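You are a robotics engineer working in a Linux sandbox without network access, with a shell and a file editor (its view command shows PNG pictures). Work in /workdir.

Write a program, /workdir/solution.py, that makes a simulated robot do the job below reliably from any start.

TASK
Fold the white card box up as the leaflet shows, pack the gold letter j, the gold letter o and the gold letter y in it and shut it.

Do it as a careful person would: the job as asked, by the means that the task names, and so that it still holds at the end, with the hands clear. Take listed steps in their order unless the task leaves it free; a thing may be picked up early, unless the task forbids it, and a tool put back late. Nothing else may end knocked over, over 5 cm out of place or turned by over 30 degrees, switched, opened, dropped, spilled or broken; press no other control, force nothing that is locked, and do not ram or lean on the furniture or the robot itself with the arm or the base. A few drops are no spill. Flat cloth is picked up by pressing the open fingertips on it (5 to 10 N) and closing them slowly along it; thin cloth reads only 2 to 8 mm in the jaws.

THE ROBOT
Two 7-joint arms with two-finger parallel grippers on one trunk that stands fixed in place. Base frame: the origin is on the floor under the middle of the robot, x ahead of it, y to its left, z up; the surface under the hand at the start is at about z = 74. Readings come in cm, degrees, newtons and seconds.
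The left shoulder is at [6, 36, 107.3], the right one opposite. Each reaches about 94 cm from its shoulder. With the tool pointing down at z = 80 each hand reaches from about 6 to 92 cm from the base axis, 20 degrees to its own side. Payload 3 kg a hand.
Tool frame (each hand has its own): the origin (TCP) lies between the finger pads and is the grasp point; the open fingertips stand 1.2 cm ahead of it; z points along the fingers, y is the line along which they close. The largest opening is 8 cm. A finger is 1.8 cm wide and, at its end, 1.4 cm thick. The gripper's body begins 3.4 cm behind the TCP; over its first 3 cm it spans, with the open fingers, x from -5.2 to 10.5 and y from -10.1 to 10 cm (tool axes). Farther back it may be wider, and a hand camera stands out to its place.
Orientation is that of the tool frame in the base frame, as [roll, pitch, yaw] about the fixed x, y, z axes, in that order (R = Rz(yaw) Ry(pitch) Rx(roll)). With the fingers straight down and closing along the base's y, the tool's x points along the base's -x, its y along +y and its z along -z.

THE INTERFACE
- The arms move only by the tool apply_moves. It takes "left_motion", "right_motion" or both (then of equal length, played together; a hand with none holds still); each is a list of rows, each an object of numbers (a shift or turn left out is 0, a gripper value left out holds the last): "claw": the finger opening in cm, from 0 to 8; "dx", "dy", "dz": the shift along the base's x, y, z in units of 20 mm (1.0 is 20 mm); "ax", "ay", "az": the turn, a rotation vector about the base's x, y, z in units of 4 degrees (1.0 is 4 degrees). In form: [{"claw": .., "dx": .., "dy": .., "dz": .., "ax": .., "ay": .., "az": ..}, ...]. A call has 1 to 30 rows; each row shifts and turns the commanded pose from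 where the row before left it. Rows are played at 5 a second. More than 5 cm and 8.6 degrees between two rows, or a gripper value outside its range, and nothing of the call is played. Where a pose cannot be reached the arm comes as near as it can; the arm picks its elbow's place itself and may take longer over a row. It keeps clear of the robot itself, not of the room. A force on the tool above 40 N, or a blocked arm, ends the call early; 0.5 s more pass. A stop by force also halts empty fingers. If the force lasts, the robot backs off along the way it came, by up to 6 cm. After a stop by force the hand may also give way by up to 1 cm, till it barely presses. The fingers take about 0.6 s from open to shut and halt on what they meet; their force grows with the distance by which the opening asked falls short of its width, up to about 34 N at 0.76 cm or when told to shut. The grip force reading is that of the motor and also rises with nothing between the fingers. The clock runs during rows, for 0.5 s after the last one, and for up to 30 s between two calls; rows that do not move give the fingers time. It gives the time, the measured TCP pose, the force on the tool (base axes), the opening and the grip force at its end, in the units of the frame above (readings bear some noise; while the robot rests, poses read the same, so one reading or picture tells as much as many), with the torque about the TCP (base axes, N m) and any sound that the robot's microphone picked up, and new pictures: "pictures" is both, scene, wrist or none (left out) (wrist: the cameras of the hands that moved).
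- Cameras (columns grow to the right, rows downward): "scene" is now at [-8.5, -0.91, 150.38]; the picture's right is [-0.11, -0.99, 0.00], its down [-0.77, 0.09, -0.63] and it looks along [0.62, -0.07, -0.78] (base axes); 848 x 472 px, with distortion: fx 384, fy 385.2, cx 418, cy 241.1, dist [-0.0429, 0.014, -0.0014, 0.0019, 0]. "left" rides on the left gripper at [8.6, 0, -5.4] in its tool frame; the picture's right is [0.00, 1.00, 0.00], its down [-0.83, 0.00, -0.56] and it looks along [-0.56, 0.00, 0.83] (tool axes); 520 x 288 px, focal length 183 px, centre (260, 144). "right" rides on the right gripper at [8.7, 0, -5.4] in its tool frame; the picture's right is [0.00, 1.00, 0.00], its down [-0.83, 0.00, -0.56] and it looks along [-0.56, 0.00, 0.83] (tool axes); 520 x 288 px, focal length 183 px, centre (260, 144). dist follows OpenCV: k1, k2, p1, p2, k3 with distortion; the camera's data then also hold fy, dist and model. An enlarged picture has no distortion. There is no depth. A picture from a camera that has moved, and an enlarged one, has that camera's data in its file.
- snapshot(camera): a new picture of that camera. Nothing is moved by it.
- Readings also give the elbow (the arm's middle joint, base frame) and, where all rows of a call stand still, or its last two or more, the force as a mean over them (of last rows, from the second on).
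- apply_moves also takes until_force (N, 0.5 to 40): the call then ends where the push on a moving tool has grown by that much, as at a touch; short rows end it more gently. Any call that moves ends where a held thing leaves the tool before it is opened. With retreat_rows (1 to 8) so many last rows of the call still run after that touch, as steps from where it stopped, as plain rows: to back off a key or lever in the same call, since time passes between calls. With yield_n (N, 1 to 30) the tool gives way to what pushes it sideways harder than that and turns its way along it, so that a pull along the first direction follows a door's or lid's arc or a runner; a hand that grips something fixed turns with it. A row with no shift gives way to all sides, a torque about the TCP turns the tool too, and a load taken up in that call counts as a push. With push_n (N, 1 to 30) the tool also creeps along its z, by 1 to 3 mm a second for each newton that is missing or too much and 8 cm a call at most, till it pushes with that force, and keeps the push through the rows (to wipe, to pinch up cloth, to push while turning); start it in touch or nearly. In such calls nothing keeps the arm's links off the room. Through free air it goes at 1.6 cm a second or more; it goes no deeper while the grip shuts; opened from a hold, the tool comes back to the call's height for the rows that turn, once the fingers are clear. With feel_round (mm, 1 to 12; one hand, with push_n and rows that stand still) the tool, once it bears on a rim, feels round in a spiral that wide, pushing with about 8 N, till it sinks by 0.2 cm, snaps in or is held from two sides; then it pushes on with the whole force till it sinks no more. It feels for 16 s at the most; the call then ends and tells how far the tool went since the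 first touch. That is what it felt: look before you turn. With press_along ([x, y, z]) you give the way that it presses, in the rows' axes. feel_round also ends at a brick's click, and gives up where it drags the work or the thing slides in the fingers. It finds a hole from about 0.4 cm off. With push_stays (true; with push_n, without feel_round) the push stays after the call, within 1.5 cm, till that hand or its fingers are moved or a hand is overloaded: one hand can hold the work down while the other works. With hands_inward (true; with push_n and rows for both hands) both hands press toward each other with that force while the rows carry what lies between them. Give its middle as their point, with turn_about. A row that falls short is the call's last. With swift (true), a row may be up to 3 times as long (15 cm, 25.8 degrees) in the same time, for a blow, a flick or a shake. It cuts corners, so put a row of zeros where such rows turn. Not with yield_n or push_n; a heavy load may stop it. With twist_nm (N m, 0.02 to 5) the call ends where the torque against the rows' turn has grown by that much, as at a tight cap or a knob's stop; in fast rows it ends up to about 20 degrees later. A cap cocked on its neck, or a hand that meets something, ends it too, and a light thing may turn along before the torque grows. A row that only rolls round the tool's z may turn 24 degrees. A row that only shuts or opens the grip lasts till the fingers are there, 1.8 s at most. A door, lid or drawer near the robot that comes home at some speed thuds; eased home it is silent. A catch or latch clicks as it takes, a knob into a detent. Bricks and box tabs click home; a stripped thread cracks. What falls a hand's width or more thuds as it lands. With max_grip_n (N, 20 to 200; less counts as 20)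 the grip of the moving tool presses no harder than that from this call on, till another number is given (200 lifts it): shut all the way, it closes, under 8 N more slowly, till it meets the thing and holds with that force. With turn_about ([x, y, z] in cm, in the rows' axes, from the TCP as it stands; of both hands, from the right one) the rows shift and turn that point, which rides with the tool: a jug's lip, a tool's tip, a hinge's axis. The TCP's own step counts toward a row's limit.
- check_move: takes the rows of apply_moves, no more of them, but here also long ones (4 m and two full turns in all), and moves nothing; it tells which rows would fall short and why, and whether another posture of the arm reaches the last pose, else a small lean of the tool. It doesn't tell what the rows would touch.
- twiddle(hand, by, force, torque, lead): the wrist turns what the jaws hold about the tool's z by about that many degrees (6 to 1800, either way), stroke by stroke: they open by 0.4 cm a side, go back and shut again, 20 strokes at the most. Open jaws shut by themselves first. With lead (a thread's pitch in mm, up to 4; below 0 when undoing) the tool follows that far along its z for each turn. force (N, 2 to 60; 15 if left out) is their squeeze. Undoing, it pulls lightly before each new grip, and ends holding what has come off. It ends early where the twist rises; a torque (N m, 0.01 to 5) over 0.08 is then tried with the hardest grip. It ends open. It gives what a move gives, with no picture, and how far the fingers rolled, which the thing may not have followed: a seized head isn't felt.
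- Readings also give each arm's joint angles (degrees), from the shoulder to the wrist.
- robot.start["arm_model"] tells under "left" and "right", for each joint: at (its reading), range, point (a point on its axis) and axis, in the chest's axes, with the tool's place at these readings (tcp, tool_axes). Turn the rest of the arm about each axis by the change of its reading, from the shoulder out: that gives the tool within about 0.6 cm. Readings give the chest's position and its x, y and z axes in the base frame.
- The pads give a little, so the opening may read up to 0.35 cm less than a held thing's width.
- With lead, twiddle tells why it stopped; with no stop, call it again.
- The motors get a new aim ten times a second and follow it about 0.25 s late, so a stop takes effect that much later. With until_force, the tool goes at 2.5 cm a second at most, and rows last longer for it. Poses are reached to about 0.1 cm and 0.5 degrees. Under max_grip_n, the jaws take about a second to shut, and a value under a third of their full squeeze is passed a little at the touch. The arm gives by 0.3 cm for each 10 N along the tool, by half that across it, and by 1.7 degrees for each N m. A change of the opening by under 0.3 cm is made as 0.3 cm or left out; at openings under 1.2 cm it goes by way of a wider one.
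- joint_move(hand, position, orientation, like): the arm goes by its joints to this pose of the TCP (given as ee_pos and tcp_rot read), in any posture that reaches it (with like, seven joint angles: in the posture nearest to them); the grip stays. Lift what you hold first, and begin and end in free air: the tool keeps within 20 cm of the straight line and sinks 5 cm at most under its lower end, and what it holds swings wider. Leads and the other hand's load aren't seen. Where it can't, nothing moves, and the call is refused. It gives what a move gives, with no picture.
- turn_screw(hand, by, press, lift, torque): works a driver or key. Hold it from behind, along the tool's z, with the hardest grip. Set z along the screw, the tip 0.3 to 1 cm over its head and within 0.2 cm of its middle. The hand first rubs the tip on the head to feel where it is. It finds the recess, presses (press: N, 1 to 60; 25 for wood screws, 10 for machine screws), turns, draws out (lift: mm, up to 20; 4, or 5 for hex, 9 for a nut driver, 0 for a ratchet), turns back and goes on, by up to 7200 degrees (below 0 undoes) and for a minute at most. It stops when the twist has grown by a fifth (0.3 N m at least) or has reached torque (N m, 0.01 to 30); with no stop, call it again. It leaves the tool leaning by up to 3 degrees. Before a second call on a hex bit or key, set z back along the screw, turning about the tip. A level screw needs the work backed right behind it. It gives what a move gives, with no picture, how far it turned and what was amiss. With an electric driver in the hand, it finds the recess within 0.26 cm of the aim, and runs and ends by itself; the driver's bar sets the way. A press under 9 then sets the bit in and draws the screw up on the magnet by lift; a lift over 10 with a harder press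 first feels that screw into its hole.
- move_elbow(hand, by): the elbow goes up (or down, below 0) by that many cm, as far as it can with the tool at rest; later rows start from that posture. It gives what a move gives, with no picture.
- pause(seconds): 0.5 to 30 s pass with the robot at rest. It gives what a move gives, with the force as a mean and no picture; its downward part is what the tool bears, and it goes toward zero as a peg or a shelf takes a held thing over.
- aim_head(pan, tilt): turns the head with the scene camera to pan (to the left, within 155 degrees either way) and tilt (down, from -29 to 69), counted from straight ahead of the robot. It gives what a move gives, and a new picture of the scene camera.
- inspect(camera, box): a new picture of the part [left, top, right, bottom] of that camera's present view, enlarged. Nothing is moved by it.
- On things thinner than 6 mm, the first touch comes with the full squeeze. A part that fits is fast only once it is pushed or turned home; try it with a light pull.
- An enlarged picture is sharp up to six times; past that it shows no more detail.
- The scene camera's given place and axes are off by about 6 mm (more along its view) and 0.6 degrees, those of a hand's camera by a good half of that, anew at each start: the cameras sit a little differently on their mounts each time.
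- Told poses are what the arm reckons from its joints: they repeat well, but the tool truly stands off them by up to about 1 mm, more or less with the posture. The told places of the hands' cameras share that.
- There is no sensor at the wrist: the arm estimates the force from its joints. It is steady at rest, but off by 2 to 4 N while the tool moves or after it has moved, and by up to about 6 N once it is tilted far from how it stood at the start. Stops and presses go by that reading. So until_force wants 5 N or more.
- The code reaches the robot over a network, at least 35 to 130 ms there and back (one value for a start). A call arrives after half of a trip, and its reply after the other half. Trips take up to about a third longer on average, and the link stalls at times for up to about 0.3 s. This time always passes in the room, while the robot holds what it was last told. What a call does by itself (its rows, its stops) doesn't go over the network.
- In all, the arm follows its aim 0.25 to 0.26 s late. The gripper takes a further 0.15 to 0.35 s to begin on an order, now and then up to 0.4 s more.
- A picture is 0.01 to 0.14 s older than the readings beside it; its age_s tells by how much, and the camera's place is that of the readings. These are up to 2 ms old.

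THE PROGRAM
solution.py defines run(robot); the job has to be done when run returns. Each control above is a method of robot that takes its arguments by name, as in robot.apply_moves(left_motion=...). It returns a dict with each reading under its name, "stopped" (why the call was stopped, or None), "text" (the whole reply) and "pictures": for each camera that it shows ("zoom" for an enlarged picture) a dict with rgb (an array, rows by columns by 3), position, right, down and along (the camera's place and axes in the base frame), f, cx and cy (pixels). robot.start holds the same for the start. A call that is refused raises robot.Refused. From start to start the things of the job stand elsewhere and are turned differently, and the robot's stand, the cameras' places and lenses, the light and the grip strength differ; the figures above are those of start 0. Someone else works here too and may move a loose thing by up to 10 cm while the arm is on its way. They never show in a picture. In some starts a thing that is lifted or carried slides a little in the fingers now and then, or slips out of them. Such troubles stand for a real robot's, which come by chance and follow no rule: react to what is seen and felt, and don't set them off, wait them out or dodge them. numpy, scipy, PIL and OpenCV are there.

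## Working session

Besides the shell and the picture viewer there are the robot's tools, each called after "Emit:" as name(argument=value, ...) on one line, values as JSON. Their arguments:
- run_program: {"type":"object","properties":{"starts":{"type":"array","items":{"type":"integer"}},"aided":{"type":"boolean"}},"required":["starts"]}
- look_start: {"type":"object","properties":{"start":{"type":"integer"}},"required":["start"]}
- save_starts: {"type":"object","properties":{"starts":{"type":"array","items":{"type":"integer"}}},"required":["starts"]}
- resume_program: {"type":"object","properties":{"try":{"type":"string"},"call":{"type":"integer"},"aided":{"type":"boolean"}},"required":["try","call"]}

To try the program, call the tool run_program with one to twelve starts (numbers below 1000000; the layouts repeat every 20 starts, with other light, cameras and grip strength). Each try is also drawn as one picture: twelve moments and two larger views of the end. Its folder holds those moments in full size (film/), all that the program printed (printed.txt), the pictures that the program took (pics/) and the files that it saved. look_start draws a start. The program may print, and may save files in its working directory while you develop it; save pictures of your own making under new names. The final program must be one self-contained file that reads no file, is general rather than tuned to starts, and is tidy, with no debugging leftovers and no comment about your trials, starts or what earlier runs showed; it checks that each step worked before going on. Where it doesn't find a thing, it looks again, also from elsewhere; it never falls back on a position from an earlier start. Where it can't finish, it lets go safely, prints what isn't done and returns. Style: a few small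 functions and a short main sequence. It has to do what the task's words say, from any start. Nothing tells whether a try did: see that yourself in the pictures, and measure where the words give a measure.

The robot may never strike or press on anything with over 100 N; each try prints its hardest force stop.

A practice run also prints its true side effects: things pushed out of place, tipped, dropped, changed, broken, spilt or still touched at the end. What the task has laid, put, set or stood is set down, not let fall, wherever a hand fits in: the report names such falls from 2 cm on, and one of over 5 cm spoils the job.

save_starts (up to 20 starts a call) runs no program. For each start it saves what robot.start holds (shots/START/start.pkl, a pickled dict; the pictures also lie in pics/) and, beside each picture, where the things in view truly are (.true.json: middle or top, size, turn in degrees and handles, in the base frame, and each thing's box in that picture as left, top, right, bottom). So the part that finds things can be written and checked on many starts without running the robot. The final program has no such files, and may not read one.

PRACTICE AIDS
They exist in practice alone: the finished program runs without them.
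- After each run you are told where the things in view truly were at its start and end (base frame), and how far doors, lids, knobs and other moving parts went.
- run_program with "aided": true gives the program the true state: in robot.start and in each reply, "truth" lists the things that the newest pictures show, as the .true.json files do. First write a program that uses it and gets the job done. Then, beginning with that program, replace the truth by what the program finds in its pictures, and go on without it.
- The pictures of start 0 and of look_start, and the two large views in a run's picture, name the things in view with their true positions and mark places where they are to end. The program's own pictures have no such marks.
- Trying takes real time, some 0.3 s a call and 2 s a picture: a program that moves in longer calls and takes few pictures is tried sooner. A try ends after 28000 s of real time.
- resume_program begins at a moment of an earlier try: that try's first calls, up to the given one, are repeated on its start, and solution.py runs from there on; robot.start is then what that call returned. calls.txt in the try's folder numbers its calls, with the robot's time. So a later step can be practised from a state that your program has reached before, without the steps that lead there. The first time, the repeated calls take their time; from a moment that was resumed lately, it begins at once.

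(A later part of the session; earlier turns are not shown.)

```bash
cd /workdir; wc -l src/*.py
```

```text
  102 src/a_model.py
  183 src/b_vision.py
  185 src/d_motion.py
   82 src/e_bench.py
  409 src/f_fold.py
  221 src/g_pack.py
   67 src/h_main.py
 1249 total
```

```bash
cd /workdir; cat src/a_model.py src/b_vision.py
```

```text
"""Fold the card mailer box, pack the letters j, o and y in it, and shut it.

Lengths are in cm and angles in degrees. Work is planned in the box's frame: the origin lies on the
board under the middle of the box's floor, u (X) points away from the robot, v (Y) points from the
back wall with the lid to the front wall, and Z is up. A side is FAR (+u) or NEAR (-u).
"""
import re
from contextlib import suppress
from typing import NamedTuple

import cv2
import numpy as np
from scipy.ndimage import map_coordinates
from scipy.spatial.transform import Rotation

X, Y, Z = np.eye(3)
FAR, NEAR = 1, -1
FRONT, BACK = 1, -1
SIDES = (FAR, NEAR)
TABLE_HEIGHT = 74.0
TRIES = 4


class Trouble(Exception):
    """A step did not go as it should."""


def turn(axis, degrees):
    return Rotation.from_rotvec(np.radians(degrees) * np.asarray(axis, float))


def swing(start, end, degrees):
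    """The unit vector that is turned from the direction start toward the direction end."""
    return np.cos(np.radians(degrees)) * start + np.sin(np.radians(degrees)) * end


# ---------------------------------------------------------------- the blank

HALF_CARD = 0.15
SIDE_U, WALL_V, EAR_V, LID_U, TAB_U = 8.65, 8.15, 7.83, 8.2, 3.0
SIDE, WALL, LID, FLAP = 5.35, 5.32, 15.27, 4.41
LID_V = -WALL_V - WALL
BACK_HINGE = np.array([0, -WALL_V, HALF_CARD])
LID_HINGE = BACK_HINGE + WALL * Z
LOCKED_FRONT = {'front': 90, 'rim': 80, 'inner': 100}
SPRUNG_FRONT = {'front': 50, 'rim': 44, 'inner': 68}
OPEN_LID = {'back': 34, 'lid': 5}


def blank_panels():
    """name: (parent, direction away from the hinge, flat outline that starts on the hinge)."""
    def band(v0, u0, v1, u1):
        return [(-u0, v0), (u0, v0), (u1, v1), (-u1, v1)]

    panels = {
        'floor': (None, Y, band(-WALL_V, SIDE_U, WALL_V, SIDE_U)),
        'front': ('floor', Y, band(WALL_V, 8.8, 13.46, 8.8)),
        'rim': ('front', Y, band(13.46, 8.4, 14.16, 8.4)),
        'inner': ('rim', Y, band(14.16, 8.4, 19.25, 8.15)),
        'back': ('floor', -Y, band(-WALL_V, 8.8, LID_V, 8.8)),
        'lid': ('back', -Y, band(LID_V, LID_U, LID_V - LID, LID_U)),
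        'flap': ('lid', -Y, band(LID_V - LID, 7.7, LID_V - LID - FLAP, 6.55)),
    }
    wing = [(0.7, 0), (0.85, 0.9), (1.5, 1.7), (2.6, 2.7), (3.8, 3.5), (5.5, 4.45), (12.8, 4.45), (14.5, 0)]
    ear = [(9.0, EAR_V), (13.8, EAR_V), (13.8, 11.8), (12.8, 13.8), (9.0, 13.8)]
    for s in SIDES:
        side = [(SIDE_U, -EAR_V), (14.0, -EAR_V), (14.0, EAR_V), (SIDE_U, EAR_V)]
        panels['side', s] = ('floor', s * X, [(s * u, v) for u, v in side])
        panels['wing', s] = ('lid', s * X, [(s * (LID_U + d), LID_V - a) for a, d in wing])
        for end in (FRONT, BACK):
            panels['ear', s, end] = (('side', s), end * Y, [(s * u, end * v) for u, v in ear])
    return {name: (parent, out, np.array([(u, v, HALF_CARD) for u, v in outline]))
            for name, (parent, out, outline) in panels.items()}


def outline_samples(outline):
    """Points along a flat outline, with their tangents and outward normals."""
    points, normals = [], []
    for a, b in zip(outline, np.roll(outline, -1, axis=0)):
        length = np.linalg.norm(b - a)
        normal = np.cross(b - a, Z) / length
        count = int(length / 0.7)
        for i in range(count):
            points.append(a + (b - a) * (i + 0.5) / count)
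            normals.append(normal * np.sign(normal @ (a - outline.mean(axis=0))))
    return np.array(points), np.cross(Z, normals), np.array(normals)


PANELS = blank_panels()
EDGES = {name: outline_samples(outline) for name, (_, _, outline) in PANELS.items()}


def placements(shape):
    """(rotation matrix, shift) of each panel in the base frame, for a pose and fold angles."""
    placed = {None: (turn(Z, shape['yaw']).as_matrix(), np.array([shape['x'], shape['y'], shape['z']]))}
    for name, (parent, out, outline) in PANELS.items():
        fold = cv2.Rodrigues(np.radians(shape.get(name, 0.0)) * np.array([out[1], -out[0], 0]))[0]
        matrix, shift = placed[parent]
        placed[name] = matrix @ fold, shift + matrix @ (outline[0] - fold @ outline[0])
    return placed


# ---------------------------------------------------------------- vision

LOOSE_POSE = {'x': 2, 'y': 2, 'yaw': 2}


class View:
    """One picture; maps points of the base frame to its pixels."""

    def __init__(self, camera, picture):
        self.camera, self.picture = camera, picture
        self.rgb = picture['rgb'].astype(np.float32)
        self.axes = np.array([picture[k] for k in ('right', 'down', 'along')])
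        self.eye = np.array(picture['position'])

    def pixels(self, points, shape):
        """shape[camera, 0..5] is the error of the camera's mount: a shift and a turn."""
        error = np.array([shape.get((self.camera, i), 0.0) for i in range(6)])
        local = ((points - self.eye) @ self.axes.T - error[:3]) @ cv2.Rodrigues(np.radians(error[3:]))[0]
        depth = np.maximum(local[..., 2], 1e-3)
        x, y = np.clip(local[..., 0] / depth, -3, 3), np.clip(local[..., 1] / depth, -3, 3)
        k1, k2, p1, p2, k3 = self.picture.get('dist', np.zeros(5))
        r2 = x * x + y * y
        radial = 1 + r2 * (k1 + r2 * (k2 + r2 * k3))
        x, y = (x * radial + 2 * p1 * x * y + p2 * (r2 + 2 * x * x),
                y * radial + 2 * p2 * x * y + p1 * (r2 + 2 * y * y))
        f = self.picture['f']
        return np.stack([self.picture['cx'] + f * x, self.picture['cy'] + self.picture.get('fy', f) * y], -1) - 0.5

    def colours(self, pixels):
        """Red, green and blue at these pixels; nan outside the picture."""
        at = [pixels[..., 1], pixels[..., 0]]
        return np.array([map_coordinates(self.rgb[..., c], at, order=1, cval=np.nan) + 3 for c in range(3)])

    def plan(self, shape, us, vs, height):
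        """The colours on a level grid in the box's frame; rows run along u and columns along v."""
        grid = us[:, None, None] * X + vs[None, :, None] * Y + height * Z
        matrix, shift = placements(shape)[None]
        return self.colours(self.pixels(grid @ matrix.T + shift, shape))


def hidden(points, eye, placed):
    """Which points lie behind a panel of the box."""
    covered = np.zeros(len(points), bool)
    for name, (rim, _, normals) in EDGES.items():
        matrix, shift = placed[name]
        start, ends = (eye - shift) @ matrix, (points - shift) @ matrix
        share = (HALF_CARD - start[2]) / (ends[:, 2] - start[2])
        hits = start + share[:, None] * (ends - start)
        inside = (hits @ normals.T < (rim * normals).sum(axis=1)).all(axis=1)
        covered |= inside & (share > 0) & (share < 0.999)
    return covered


def rims(view, placed):
    """Points on the rims of the faces that look toward the camera, with tangents and outward normals."""
    points, tangents, normals = [], [], []
    for name, (rim, tangent, normal) in EDGES.items():
        matrix, shift = placed[name]
        rim = rim @ matrix.T + shift
        points.append(rim + HALF_CARD * matrix[:, 2] * np.sign(matrix[:, 2] @ (view.eye - rim[0])))
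        tangents.append(tangent @ matrix.T)
        normals.append(normal @ matrix.T)
    return np.vstack(points), np.vstack(tangents), np.vstack(normals)


def match_edges(view, shape, span, samples=8):
    """Looks for a step in brightness or tint within span cm of each rim point.

    Returns the pixels found, the rims' normals in the picture, which points are visible and which matched.
    """
    placed = placements(shape)
    points, tangents, normals = rims(view, placed)
    pixels, along, outward = view.pixels(np.array([points, points + 0.1 * tangents, points + 0.1 * normals]), shape)
    across = (along - pixels)[:, ::-1] * [1, -1]
    across /= np.linalg.norm(across, axis=1, keepdims=True) + 1e-9
    across *= np.sign((across * (outward - pixels)).sum(axis=1))[:, None]
    reach = np.maximum(span * view.picture['f'] / np.maximum((points - view.eye) @ view.axes[2], 1), 1.5)
    shares = np.linspace(-1, 1, 2 * samples + 1)
    spots = pixels[:, None] + (reach[:, None] * across)[:, None] * shares[:, None]
    inner, outer = view.colours(spots - across[:, None]), view.colours(spots + across[:, None])
    red, _, blue = np.nan_to_num((inner - outer) / np.maximum(inner, outer))
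    strength = np.hypot(np.maximum(blue, -0.6 * blue), blue - red)
    rows, peak = np.arange(len(points)), np.argmax((strength * np.exp(-0.6 * shares ** 2))[:, 1:-1], axis=1) + 1
    before, top, after = (strength[rows, peak + d] for d in (-1, 0, 1))
    share = shares[peak] + (after - before) / np.maximum(4 * top - 2 * before - 2 * after, 1e-6) / samples
    visible = np.isfinite(inner[0, :, samples]) & ~hidden(points, view.eye, placed)
    return pixels + (share * reach)[:, None] * across, across, visible, visible & (np.abs(share) < 1) & (top > 0.12)


def off_card(view, shape):
    """Which points just within the rims are warmer or colder in tint than the card."""
    points, _, normals = rims(view, placements(shape))
    red, _, blue = view.colours(view.pixels(points - 0.7 * normals, shape))
    tint = np.log(blue / red)
    return np.abs(tint - np.nanmedian(tint) + 0.05) > 0.1


def agreement(views, shape):
    """How much of the pictures' edges a shape explains, less shares for rims that find no edge or no card."""
    score = 0
    for view in views:
        found, _, visible, matched = match_edges(view, shape, 0.35, samples=2)
        score += (len(np.unique(found[matched] // 4 @ [1, 1000])) - 0.15 * (visible & ~matched).sum()
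                  - 0.5 * off_card(view, shape).sum())
    return score


def fit(views, shape, spreads, spans):
    """Adjusts the entries of shape that spreads names, each within its spread, to the edges seen."""
    keys = list(spreads)
    sigma = np.array([spreads[k] for k in keys])
    values = start = np.array([shape.get(k, 0.0) for k in keys])

    def shaped(values):
        return {**shape, **dict(zip(keys, values))}

    def misses(values, matches):
        trial = shaped(values)
        placed = placements(trial)
        pixels = [view.pixels(rims(view, placed)[0], trial) for view in views]
        return np.concatenate([((p - found) * across).sum(axis=1)[matched]
                               for p, (found, across, _, matched) in zip(pixels, matches)])

    for span in spans:
        matches = [match_edges(view, shaped(values), span) for view in views]
        miss = misses(values, matches)
        slopes = np.stack([(misses(values + 0.01 * d, matches) - miss) / 0.01 for d in np.diag(sigma)], axis=1)
        change = np.zeros(len(keys))
        for tolerance in np.geomspace(1 + 3 * span, 0.7, 8):
            weights = 1 / (1 + ((miss + slopes @ change) / tolerance) ** 2) ** 2
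            change = -np.linalg.solve(slopes.T * weights @ slopes + np.eye(len(keys)),
                                      slopes.T * weights @ miss + (values - start) / sigma)
        values = values + change * sigma
    return shaped(values)


def track(views, shape, folds):
    """The box's shape after a step that nudged it and was meant to make these folds ({hinge: angle} each)."""
    def best(changes):
        return max(({**shape, **change} for change in [{}, *changes]), key=lambda trial: agreement(views, trial))

    pose = {'x': 0.5, 'y': 0.5, 'yaw': 2}
    shape = fit(views, shape, pose, (1.2, 0.8, 0.4))
    for angles in folds:
        shares = (np.linspace(0, 105, 61) if 'lid' in angles else np.linspace(-12, 104, 30)) / max(angles.values())
        shape = best({name: share * angle for name, angle in angles.items()} for share in shares)
        for name in list(angles)[1:]:
            shape = best({name: shape[name] + change} for change in range(-21, 22, 3))
    return fit(views, shape, {**pose, **{name: 3 for name in PANELS if name != 'floor'}}, (0.6, 0.4, 0.25, 0.2))


def search_box(view, shape, reach):
    """The pose, within reach of the given one, at which the box's outline best parts card from wood."""
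    cell, half = 0.5, 40
    origin = placements(shape)[None][1]
    steps = np.arange(-half - reach, half + reach + cell / 2, cell)
    red, _, blue = view.plan({**shape, 'yaw': 0}, steps, steps, 0)
    tint = np.clip(np.log(blue / red), -1, 0.1)
    tint = np.float32(np.nan_to_num(tint, nan=np.nanmedian(tint)))
    disc = cv2.getStructuringElement(cv2.MORPH_ELLIPSE, (7, 7))
    results = []
    for yaw in shape['yaw'] + np.arange(-30, 31, 2):
        placed = placements({**shape, 'yaw': yaw})
        card = np.zeros((int(2 * half / cell) + 1,) * 2, np.uint8)
        for name, (_, _, outline) in PANELS.items():
            rays = outline @ placed[name][0].T + placed[name][1] - view.eye
            corners = view.eye + rays * (origin - view.eye)[2] / rays[:, 2:] - origin
            cv2.fillConvexPoly(card, np.int32(np.round((corners[:, 1::-1] + half) / cell)), 1)
        within, around = card - cv2.erode(card, disc), cv2.dilate(card, disc) - card
        pattern = np.float32(within / within.sum() - around / around.sum())
        _, score, _, (column, row) = cv2.minMaxLoc(cv2.matchTemplate(tint, pattern, cv2.TM_CCORR))
        results.append((score, origin[0] + row * cell - reach, origin[1] + column * cell - reach, yaw))
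    score, x, y, yaw = max(results)
    return {**shape, 'x': x, 'y': y, 'yaw': yaw} if score > 0.1 else None


def locate(views, shape):
    """The pose, a few cm around a rough one, that fits these pictures best."""
    starts = [shape] + [search_box(view, shape, 6) or shape for view in views]
    return max((fit(views, start, LOOSE_POSE, (2, 1.2, 0.8)) for start in starts),
               key=lambda trial: agreement(views, trial))
```

```bash
cd /workdir; cat src/d_motion.py src/e_bench.py src/h_main.py
```

```text
# ---------------------------------------------------------------- motion

FINGER_END, FINGER_HALF, FINGER_THICK, WRIST = 1.2, 0.9, 1.35, 20.7
LEFT_SHOULDER, RIGHT_SHOULDER = np.array([[6, 36, 107.3], [6, -36, 107.3]])
READY = {'left': ([50, 16, 98], [-65, 53, 98, 133, -57, 71, 65]),
         'right': ([50, -30, 98], [-89, 54, 103, 140, -57, 70, 49])}


class Pose(NamedTuple):
    """The TCP's place, the tool's rotation, and the opening to ask for (None keeps it)."""
    at: np.ndarray
    facing: Rotation
    claw: float = None

    def moved(self, shift):
        return self._replace(at=self.at + shift)

    def up(self, height):
        return self.moved(height * Z)

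    def back(self, distance):
        return self.moved(self.facing.apply(-distance * Z))

    def opened(self, claw):
        return self._replace(claw=claw)

    def turned(self, rotation, pivot=np.zeros(3)):
        return Pose(pivot + rotation.apply(self.at - pivot), rotation * self.facing, self.claw)


def facing(yaw=0, lean_u=0, lean_v=0):
    """Fingers down, closing along v at yaw 0; the wrist leans toward +u and +v."""
    return turn(X, -lean_v) * turn(Y, lean_u) * turn(Z, yaw) * turn(Y, 180)


def tips_at(point, rotation, claw, x=0.0, y=0.0):
    """The pose that puts the spot (x, y) of the fingertips' plane on a point."""
    return Pose(np.array(point, float) - rotation.apply([x, y, FINGER_END]), rotation, claw)


def shut_tips_at(point, rotation, *directions):
    """The pose in which the shut fingertips reach just up to a point in each of these directions."""
    reach = sum(d * (np.abs(rotation.inv().apply(d)) @ [FINGER_HALF, FINGER_THICK, 0]) for d in directions)
    return tips_at(point - reach, rotation, 0)


def against(hinge, flat, inward, angle, radius, rotation):
    """Shut fingertips against the outer face of a panel that is folded from flat toward inward."""
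    normal = swing(inward, -flat, angle)
    return shut_tips_at(hinge + radius * swing(flat, inward, angle) - HALF_CARD * normal, rotation, normal)


def clear_of_shoulder(pose):
    """The pose, in the base frame, leaning about the fingertips where the right arm would fold up on itself."""
    tips, wrist = pose.back(-FINGER_END).at, pose.back(WRIST).at
    lack = max(30 - np.linalg.norm(wrist - RIGHT_SHOULDER), 0)
    axis = np.cross(wrist - tips, wrist - RIGHT_SHOULDER)
    return pose.turned(turn(axis / np.linalg.norm(axis), np.degrees(lack / WRIST)), tips)


def difference(start, end):
    return end.at - start.at, (end.facing * start.facing.inv()).as_rotvec(degrees=True)


def even_steps(starts, ways, step):
    """Cuts the hands' ways into poses that lie one row apart, so that they end each leg together."""
    tracks = [[start] for start in starts]
    for leg in range(max(map(len, ways))):
        goals = [way[min(leg, len(way) - 1)] for way in ways]
        gaps = [difference(track[-1], goal) for track, goal in zip(tracks, goals)]
        count = 1 + int(max(max(np.linalg.norm(d) / step, np.linalg.norm(a) / 8.4) for d, a in gaps))
        for track, goal, (shift, angle) in zip(tracks, goals, gaps):
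            track += [Pose(goal.at - left * shift, turn(angle, -left) * goal.facing, goal.claw)
                      for left in np.linspace(1, 0, count + 1)[1:]]
    return tracks


def row_between(start, end):
    shift, angle = difference(start, end)
    row = dict(zip(('dx', 'dy', 'dz', 'ax', 'ay', 'az'), map(float, [*shift / 2, *angle / 4])))
    return row if end.claw is None else {**row, 'claw': float(end.claw)}


class Hand:
    """One arm; end is the end of the box that it works from. Poses are in the box's frame."""

    def __init__(self, bench, name, end):
        self.bench, self.name, self.end = bench, name, end
        self.aim = self.measured()

    def reading(self, name):
        return self.bench.reply[f'{self.name}_{name}']

    def measured(self):
        return Pose(np.array(self.reading('ee_pos')), Rotation.from_euler('xyz', self.reading('tcp_rot'), degrees=True))

    def pose(self):
        origin, rotation = self.bench.frame()
        return self.measured().moved(-origin).turned(rotation.inv())

    def settle(self, stopped):
        """Takes the measured pose as the commanded one after a stop, or if a free hand is off it."""
        off = np.linalg.norm(self.aim.at - self.measured().at)
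        if stopped or off > 1.5 or (off > 0.2 and np.linalg.norm(self.reading('contact_force')) < 5.5):
            self.aim = self.measured()

    def go(self, *poses, **options):
        self.bench.move({self: poses}, **options)

    def get_ready(self):
        """Goes to a posture with the elbow out, in which the two arms have room for each other."""
        robot, (position, joints) = self.bench.robot, READY[self.name]
        for _ in range(2 * TRIES):
            with suppress(robot.Refused):
                self.bench.reply = robot.joint_move(hand=self.name, position=position, orientation=[180, 0, 180], like=joints)
                self.settle(True)
                return
        raise Trouble(f'the {self.name} arm finds no way to its working posture')

    def touch_down(self, pose, above=0.5, below=1.6):
        """Lowers the hand through a pose until it touches; returns how far above the pose that is."""
        self.go(pose.up(above))
        self.go(pose.up(-below), step=0.15, until_force=6)
        return self.pose().at[2] - pose.at[2]

    def press(self, force):
        """Presses down, and goes on pressing until this hand is moved again."""
        self.go(self.pose(), hold=5, push_n=force, push_stays=True, press_along=[0, 0, -1])

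    def pinch(self, pose, what, least=0.1):
        self.go(pose.opened(0), step=0.3, hold=4)
        if self.reading('finger_gap') < least:
            raise Trouble(f'the fingers missed {what}')

    def rise(self, height):
        pose = self.pose()
        if pose.at[2] < height:
            self.go(pose.up(height - pose.at[2]))

    def back_off(self):
        """Lets go of what the fingers hold and draws them out."""
        self.go(self.pose().opened(min(self.reading('finger_gap') + 2, 8)), hold=2)
        self.go(self.pose().back(7))


class Arms:
    """The two hands, and the frame of the box that they work in."""

    def __init__(self, robot):
        self.robot, self.reply = robot, robot.start
        self.clicks = self.slips = 0
        self.shape = {'x': 60.0, 'y': 0.0, 'z': TABLE_HEIGHT + 1, 'yaw': 0.0}
        self.hands = self.left, self.right = Hand(self, 'left', FRONT), Hand(self, 'right', BACK)

    def frame(self):
        return np.array([self.shape[k] for k in 'xyz']), turn(Z, self.shape['yaw'])

    def wait(self, seconds):
        self.reply = self.robot.pause(seconds=seconds)

    def move(self, ways, step=3.0, hold=0, **options):
        """Leads hands through their poses by at most step cm a row, then rests for hold rows."""
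        origin, rotation = self.frame()
        hands = list(ways)
        ahead = [[clear_of_shoulder(pose.turned(rotation).moved(origin)) for pose in way] for way in ways.values()]
        ahead = [way + [way[-1].opened(None)] * hold for way in ahead]
        while ahead[0]:
            tracks = even_steps([hand.aim for hand in hands], ahead, step)
            rows = {f'{hand.name}_motion': [row_between(*pair) for pair in zip(track, track[1:31])]
                    for hand, track in zip(hands, tracks)}
            self.reply = self.robot.apply_moves(**rows, **options)
            self.clicks += self.reply['text'].count('click')
            stopped = self.reply['stopped'] or ''
            self.slips += 'held thing' in stopped
            for hand, track in zip(hands, tracks):
                hand.aim = track[:31][-1]
                hand.settle(stopped or 'push_n' in options)
            if 'as much as was asked' in stopped:
                return
            if stopped and 'held thing' not in stopped:
                raise Trouble(stopped)
            next_row = int(re.search(r'row (\d+)', stopped)[1]) if stopped else 31
            ahead = [track[next_row:] for track in tracks]


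class Bench(Arms):
    """The arms together with what the cameras tell of the box: its pose and fold angles."""

    def angle(self, *hinges):
        return sum(self.shape.get(name, 0.0) for name in hinges)

    def slid(self, shift, yaw=0):
        """Notes that the box was slid and turned."""
        origin, rotation = self.frame()
        x, y, _ = origin + rotation.apply(shift)
        self.shape.update(x=x, y=y, yaw=self.shape['yaw'] + yaw)

    def views(self):
        return [View(camera, picture) for camera, picture in self.reply['pictures'].items()]

    def left_view(self):
        return View('left', self.reply['pictures']['left'])

    def park(self, yaw=90, u=0):
        """Lifts both hands, elbows out, to where their cameras overlook the box, and returns their views."""
        lookouts = {self.left: [Pose(np.array([u, 14, 22]), facing(-yaw, 0, 8), 8)],
                    self.right: [Pose(np.array([u, -25, 25]), facing(yaw, 0, -8), 8)]}
        for hand in self.hands:
            hand.rise(12)
        self.move(lookouts, hold=2, pictures='wrist')
        if min(hand.reading('joint angles')[1] for hand in self.hands) < 48:
            self.get_ready()
            self.move(lookouts, hold=2, pictures='wrist')
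        return self.views()

    def get_ready(self):
        self.right.get_ready()
        self.left.get_ready()

    def search(self, reach):
        """Finds the box roughly with the head camera, turning the head until it is seen."""
        self.get_ready()
        for pan in (-10, -40, 20):
            self.reply = self.robot.aim_head(pan=pan, tilt=52)
            shape = search_box(*self.views(), self.shape, reach)
            if shape:
                self.shape = fit(self.views(), shape, LOOSE_POSE, (1.2, 0.6, 0.4))
                return
        raise Trouble('the box is nowhere to be seen')

    def survey(self):
        """Feels the height of the flat blank, then fits its pose and the hand cameras' mounts."""
        self.search(50)
        floor = tips_at([0, -3, 2 * HALF_CARD], facing(), 0)
        self.shape['z'] += self.right.touch_down(floor, above=4, below=3) - 0.07
        self.right.rise(15)
        self.search(12)
        views = self.park(0, -4) + self.park(170, 4) + self.park()
        mounts = {(hand.name, i): 0.3 for hand in self.hands for i in range(6)}
        self.shape = fit(views, locate(self.views(), self.shape), {**LOOSE_POSE, **mounts}, (2, 1.2, 0.8, 0.4, 0.25, 0.2))
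        self.agreed = agreement(self.views(), self.shape)
        self.white = np.median(self.left_view().plan(self.shape, np.arange(-6, 7), np.arange(-6, 7), 0), axis=(1, 2))

    def look(self, *folds):
        """Updates the box's pose and angles after a step that was meant to make these folds.

        Where the pictures fit much worse than the last ones did, the box is searched for anew.
        An upright front wall counts as locked only if that fits them clearly better than a sprung one.
        """
        views = self.park()
        self.shape = tracked = track(views, self.shape, folds)
        if agreement(views, tracked) < 0.6 * self.agreed:
            self.search(20)
            views = self.park()
            found = track(views, locate(views, self.shape), folds)
            self.shape = max(tracked, found, key=lambda shape: agreement(views, shape))
        if self.angle('front') > 70 and self.angle('back', 'lid') < 100:
            locked, sprung = ({**self.shape, **front} for front in (LOCKED_FRONT, SPRUNG_FRONT))
            self.shape = locked if agreement(views, locked) > agreement(views, sprung) + 75 else sprung
        self.agreed = agreement(views, self.shape)

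    def let_go(self):
        for hand in (self.right, self.left):
            with suppress(Trouble):
                hand.back_off()


# ---------------------------------------------------------------- the job

def fold(bench, action, angles, slack, *args, also=()):
    """Repeats an action until the cameras see its hinges at these angles, short by slack at most."""
    what = action.__name__.replace('_', ' ')
    for _ in range(TRIES):
        try:
            action(bench, *args)
        except Trouble as trouble:
            print(f'While trying to {what}: {trouble}')
            bench.let_go()
        bench.look(*also, angles)
        if bench.angle(*angles) >= sum(angles.values()) - slack:
            return
    raise Trouble(f'could not {what}')


def fold_walls(bench):
    pull_closer(bench)
    bench.look()
    for side in (FAR, NEAR):
        fold(bench, lift_side, {('side', side): 28}, 9, side)
    for side in (NEAR, FAR):
        fold(bench, stand_side, {('side', side): 85}, 7, side)
    for side in (NEAR, FAR):
        for end in (FRONT, BACK):
            fold(bench, fold_ear, {('ear', side, end): 88}, 9, side, end)
    fold(bench, lift_inner_wall, {'front': 0, 'rim': 28, 'inner': 5}, 12)
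    fold(bench, raise_front_wall, {'front': 45, 'rim': 32, 'inner': 3}, 30)
    fold(bench, lock_front_wall, LOCKED_FRONT, 40)


def fold_lid(bench):
    move_box(bench, yaw_for_wing(bench, FAR))
    yaw = bench.shape['yaw']
    fold(bench, raise_lid, OPEN_LID, 14)
    for side in (FAR, NEAR):
        move_box(bench, yaw_for_wing(bench, side))
        fold(bench, fold_wing, {('wing', side): 54}, 15, side, also=[OPEN_LID])
    move_box(bench, min(yaw, bench.shape['yaw']))
    fold(bench, fold_flap, {'flap': 63}, 18, also=[OPEN_LID])
    for side in (FAR, NEAR):
        fold(bench, crease_wing, {('wing', side): 87}, 8, side, also=[OPEN_LID])
    fold(bench, raise_folded_lid, OPEN_LID, 14)


def pack_letters(bench):
    move_box(bench, bench.shape['yaw'], toward_shoulder(bench, np.zeros(3), 73))
    for name in LETTERS:
        pack(bench, name)


def shut_box(bench):
    bench.look(OPEN_LID)
    fold(bench, shut_lid, {'back': 88, 'lid': 94}, 7, also=[OPEN_LID])


def run(robot):
    bench = Bench(robot)
    steps = [Bench.survey, fold_walls, fold_lid, pack_letters, shut_box]
    try:
        while steps:
            steps[0](bench)
            del steps[0]
    except (Trouble, robot.Refused) as trouble:
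        print(f'Not finished: {trouble}. Not done:', ', '.join(step.__name__.replace('_', ' ') for step in steps))
        bench.let_go()
```

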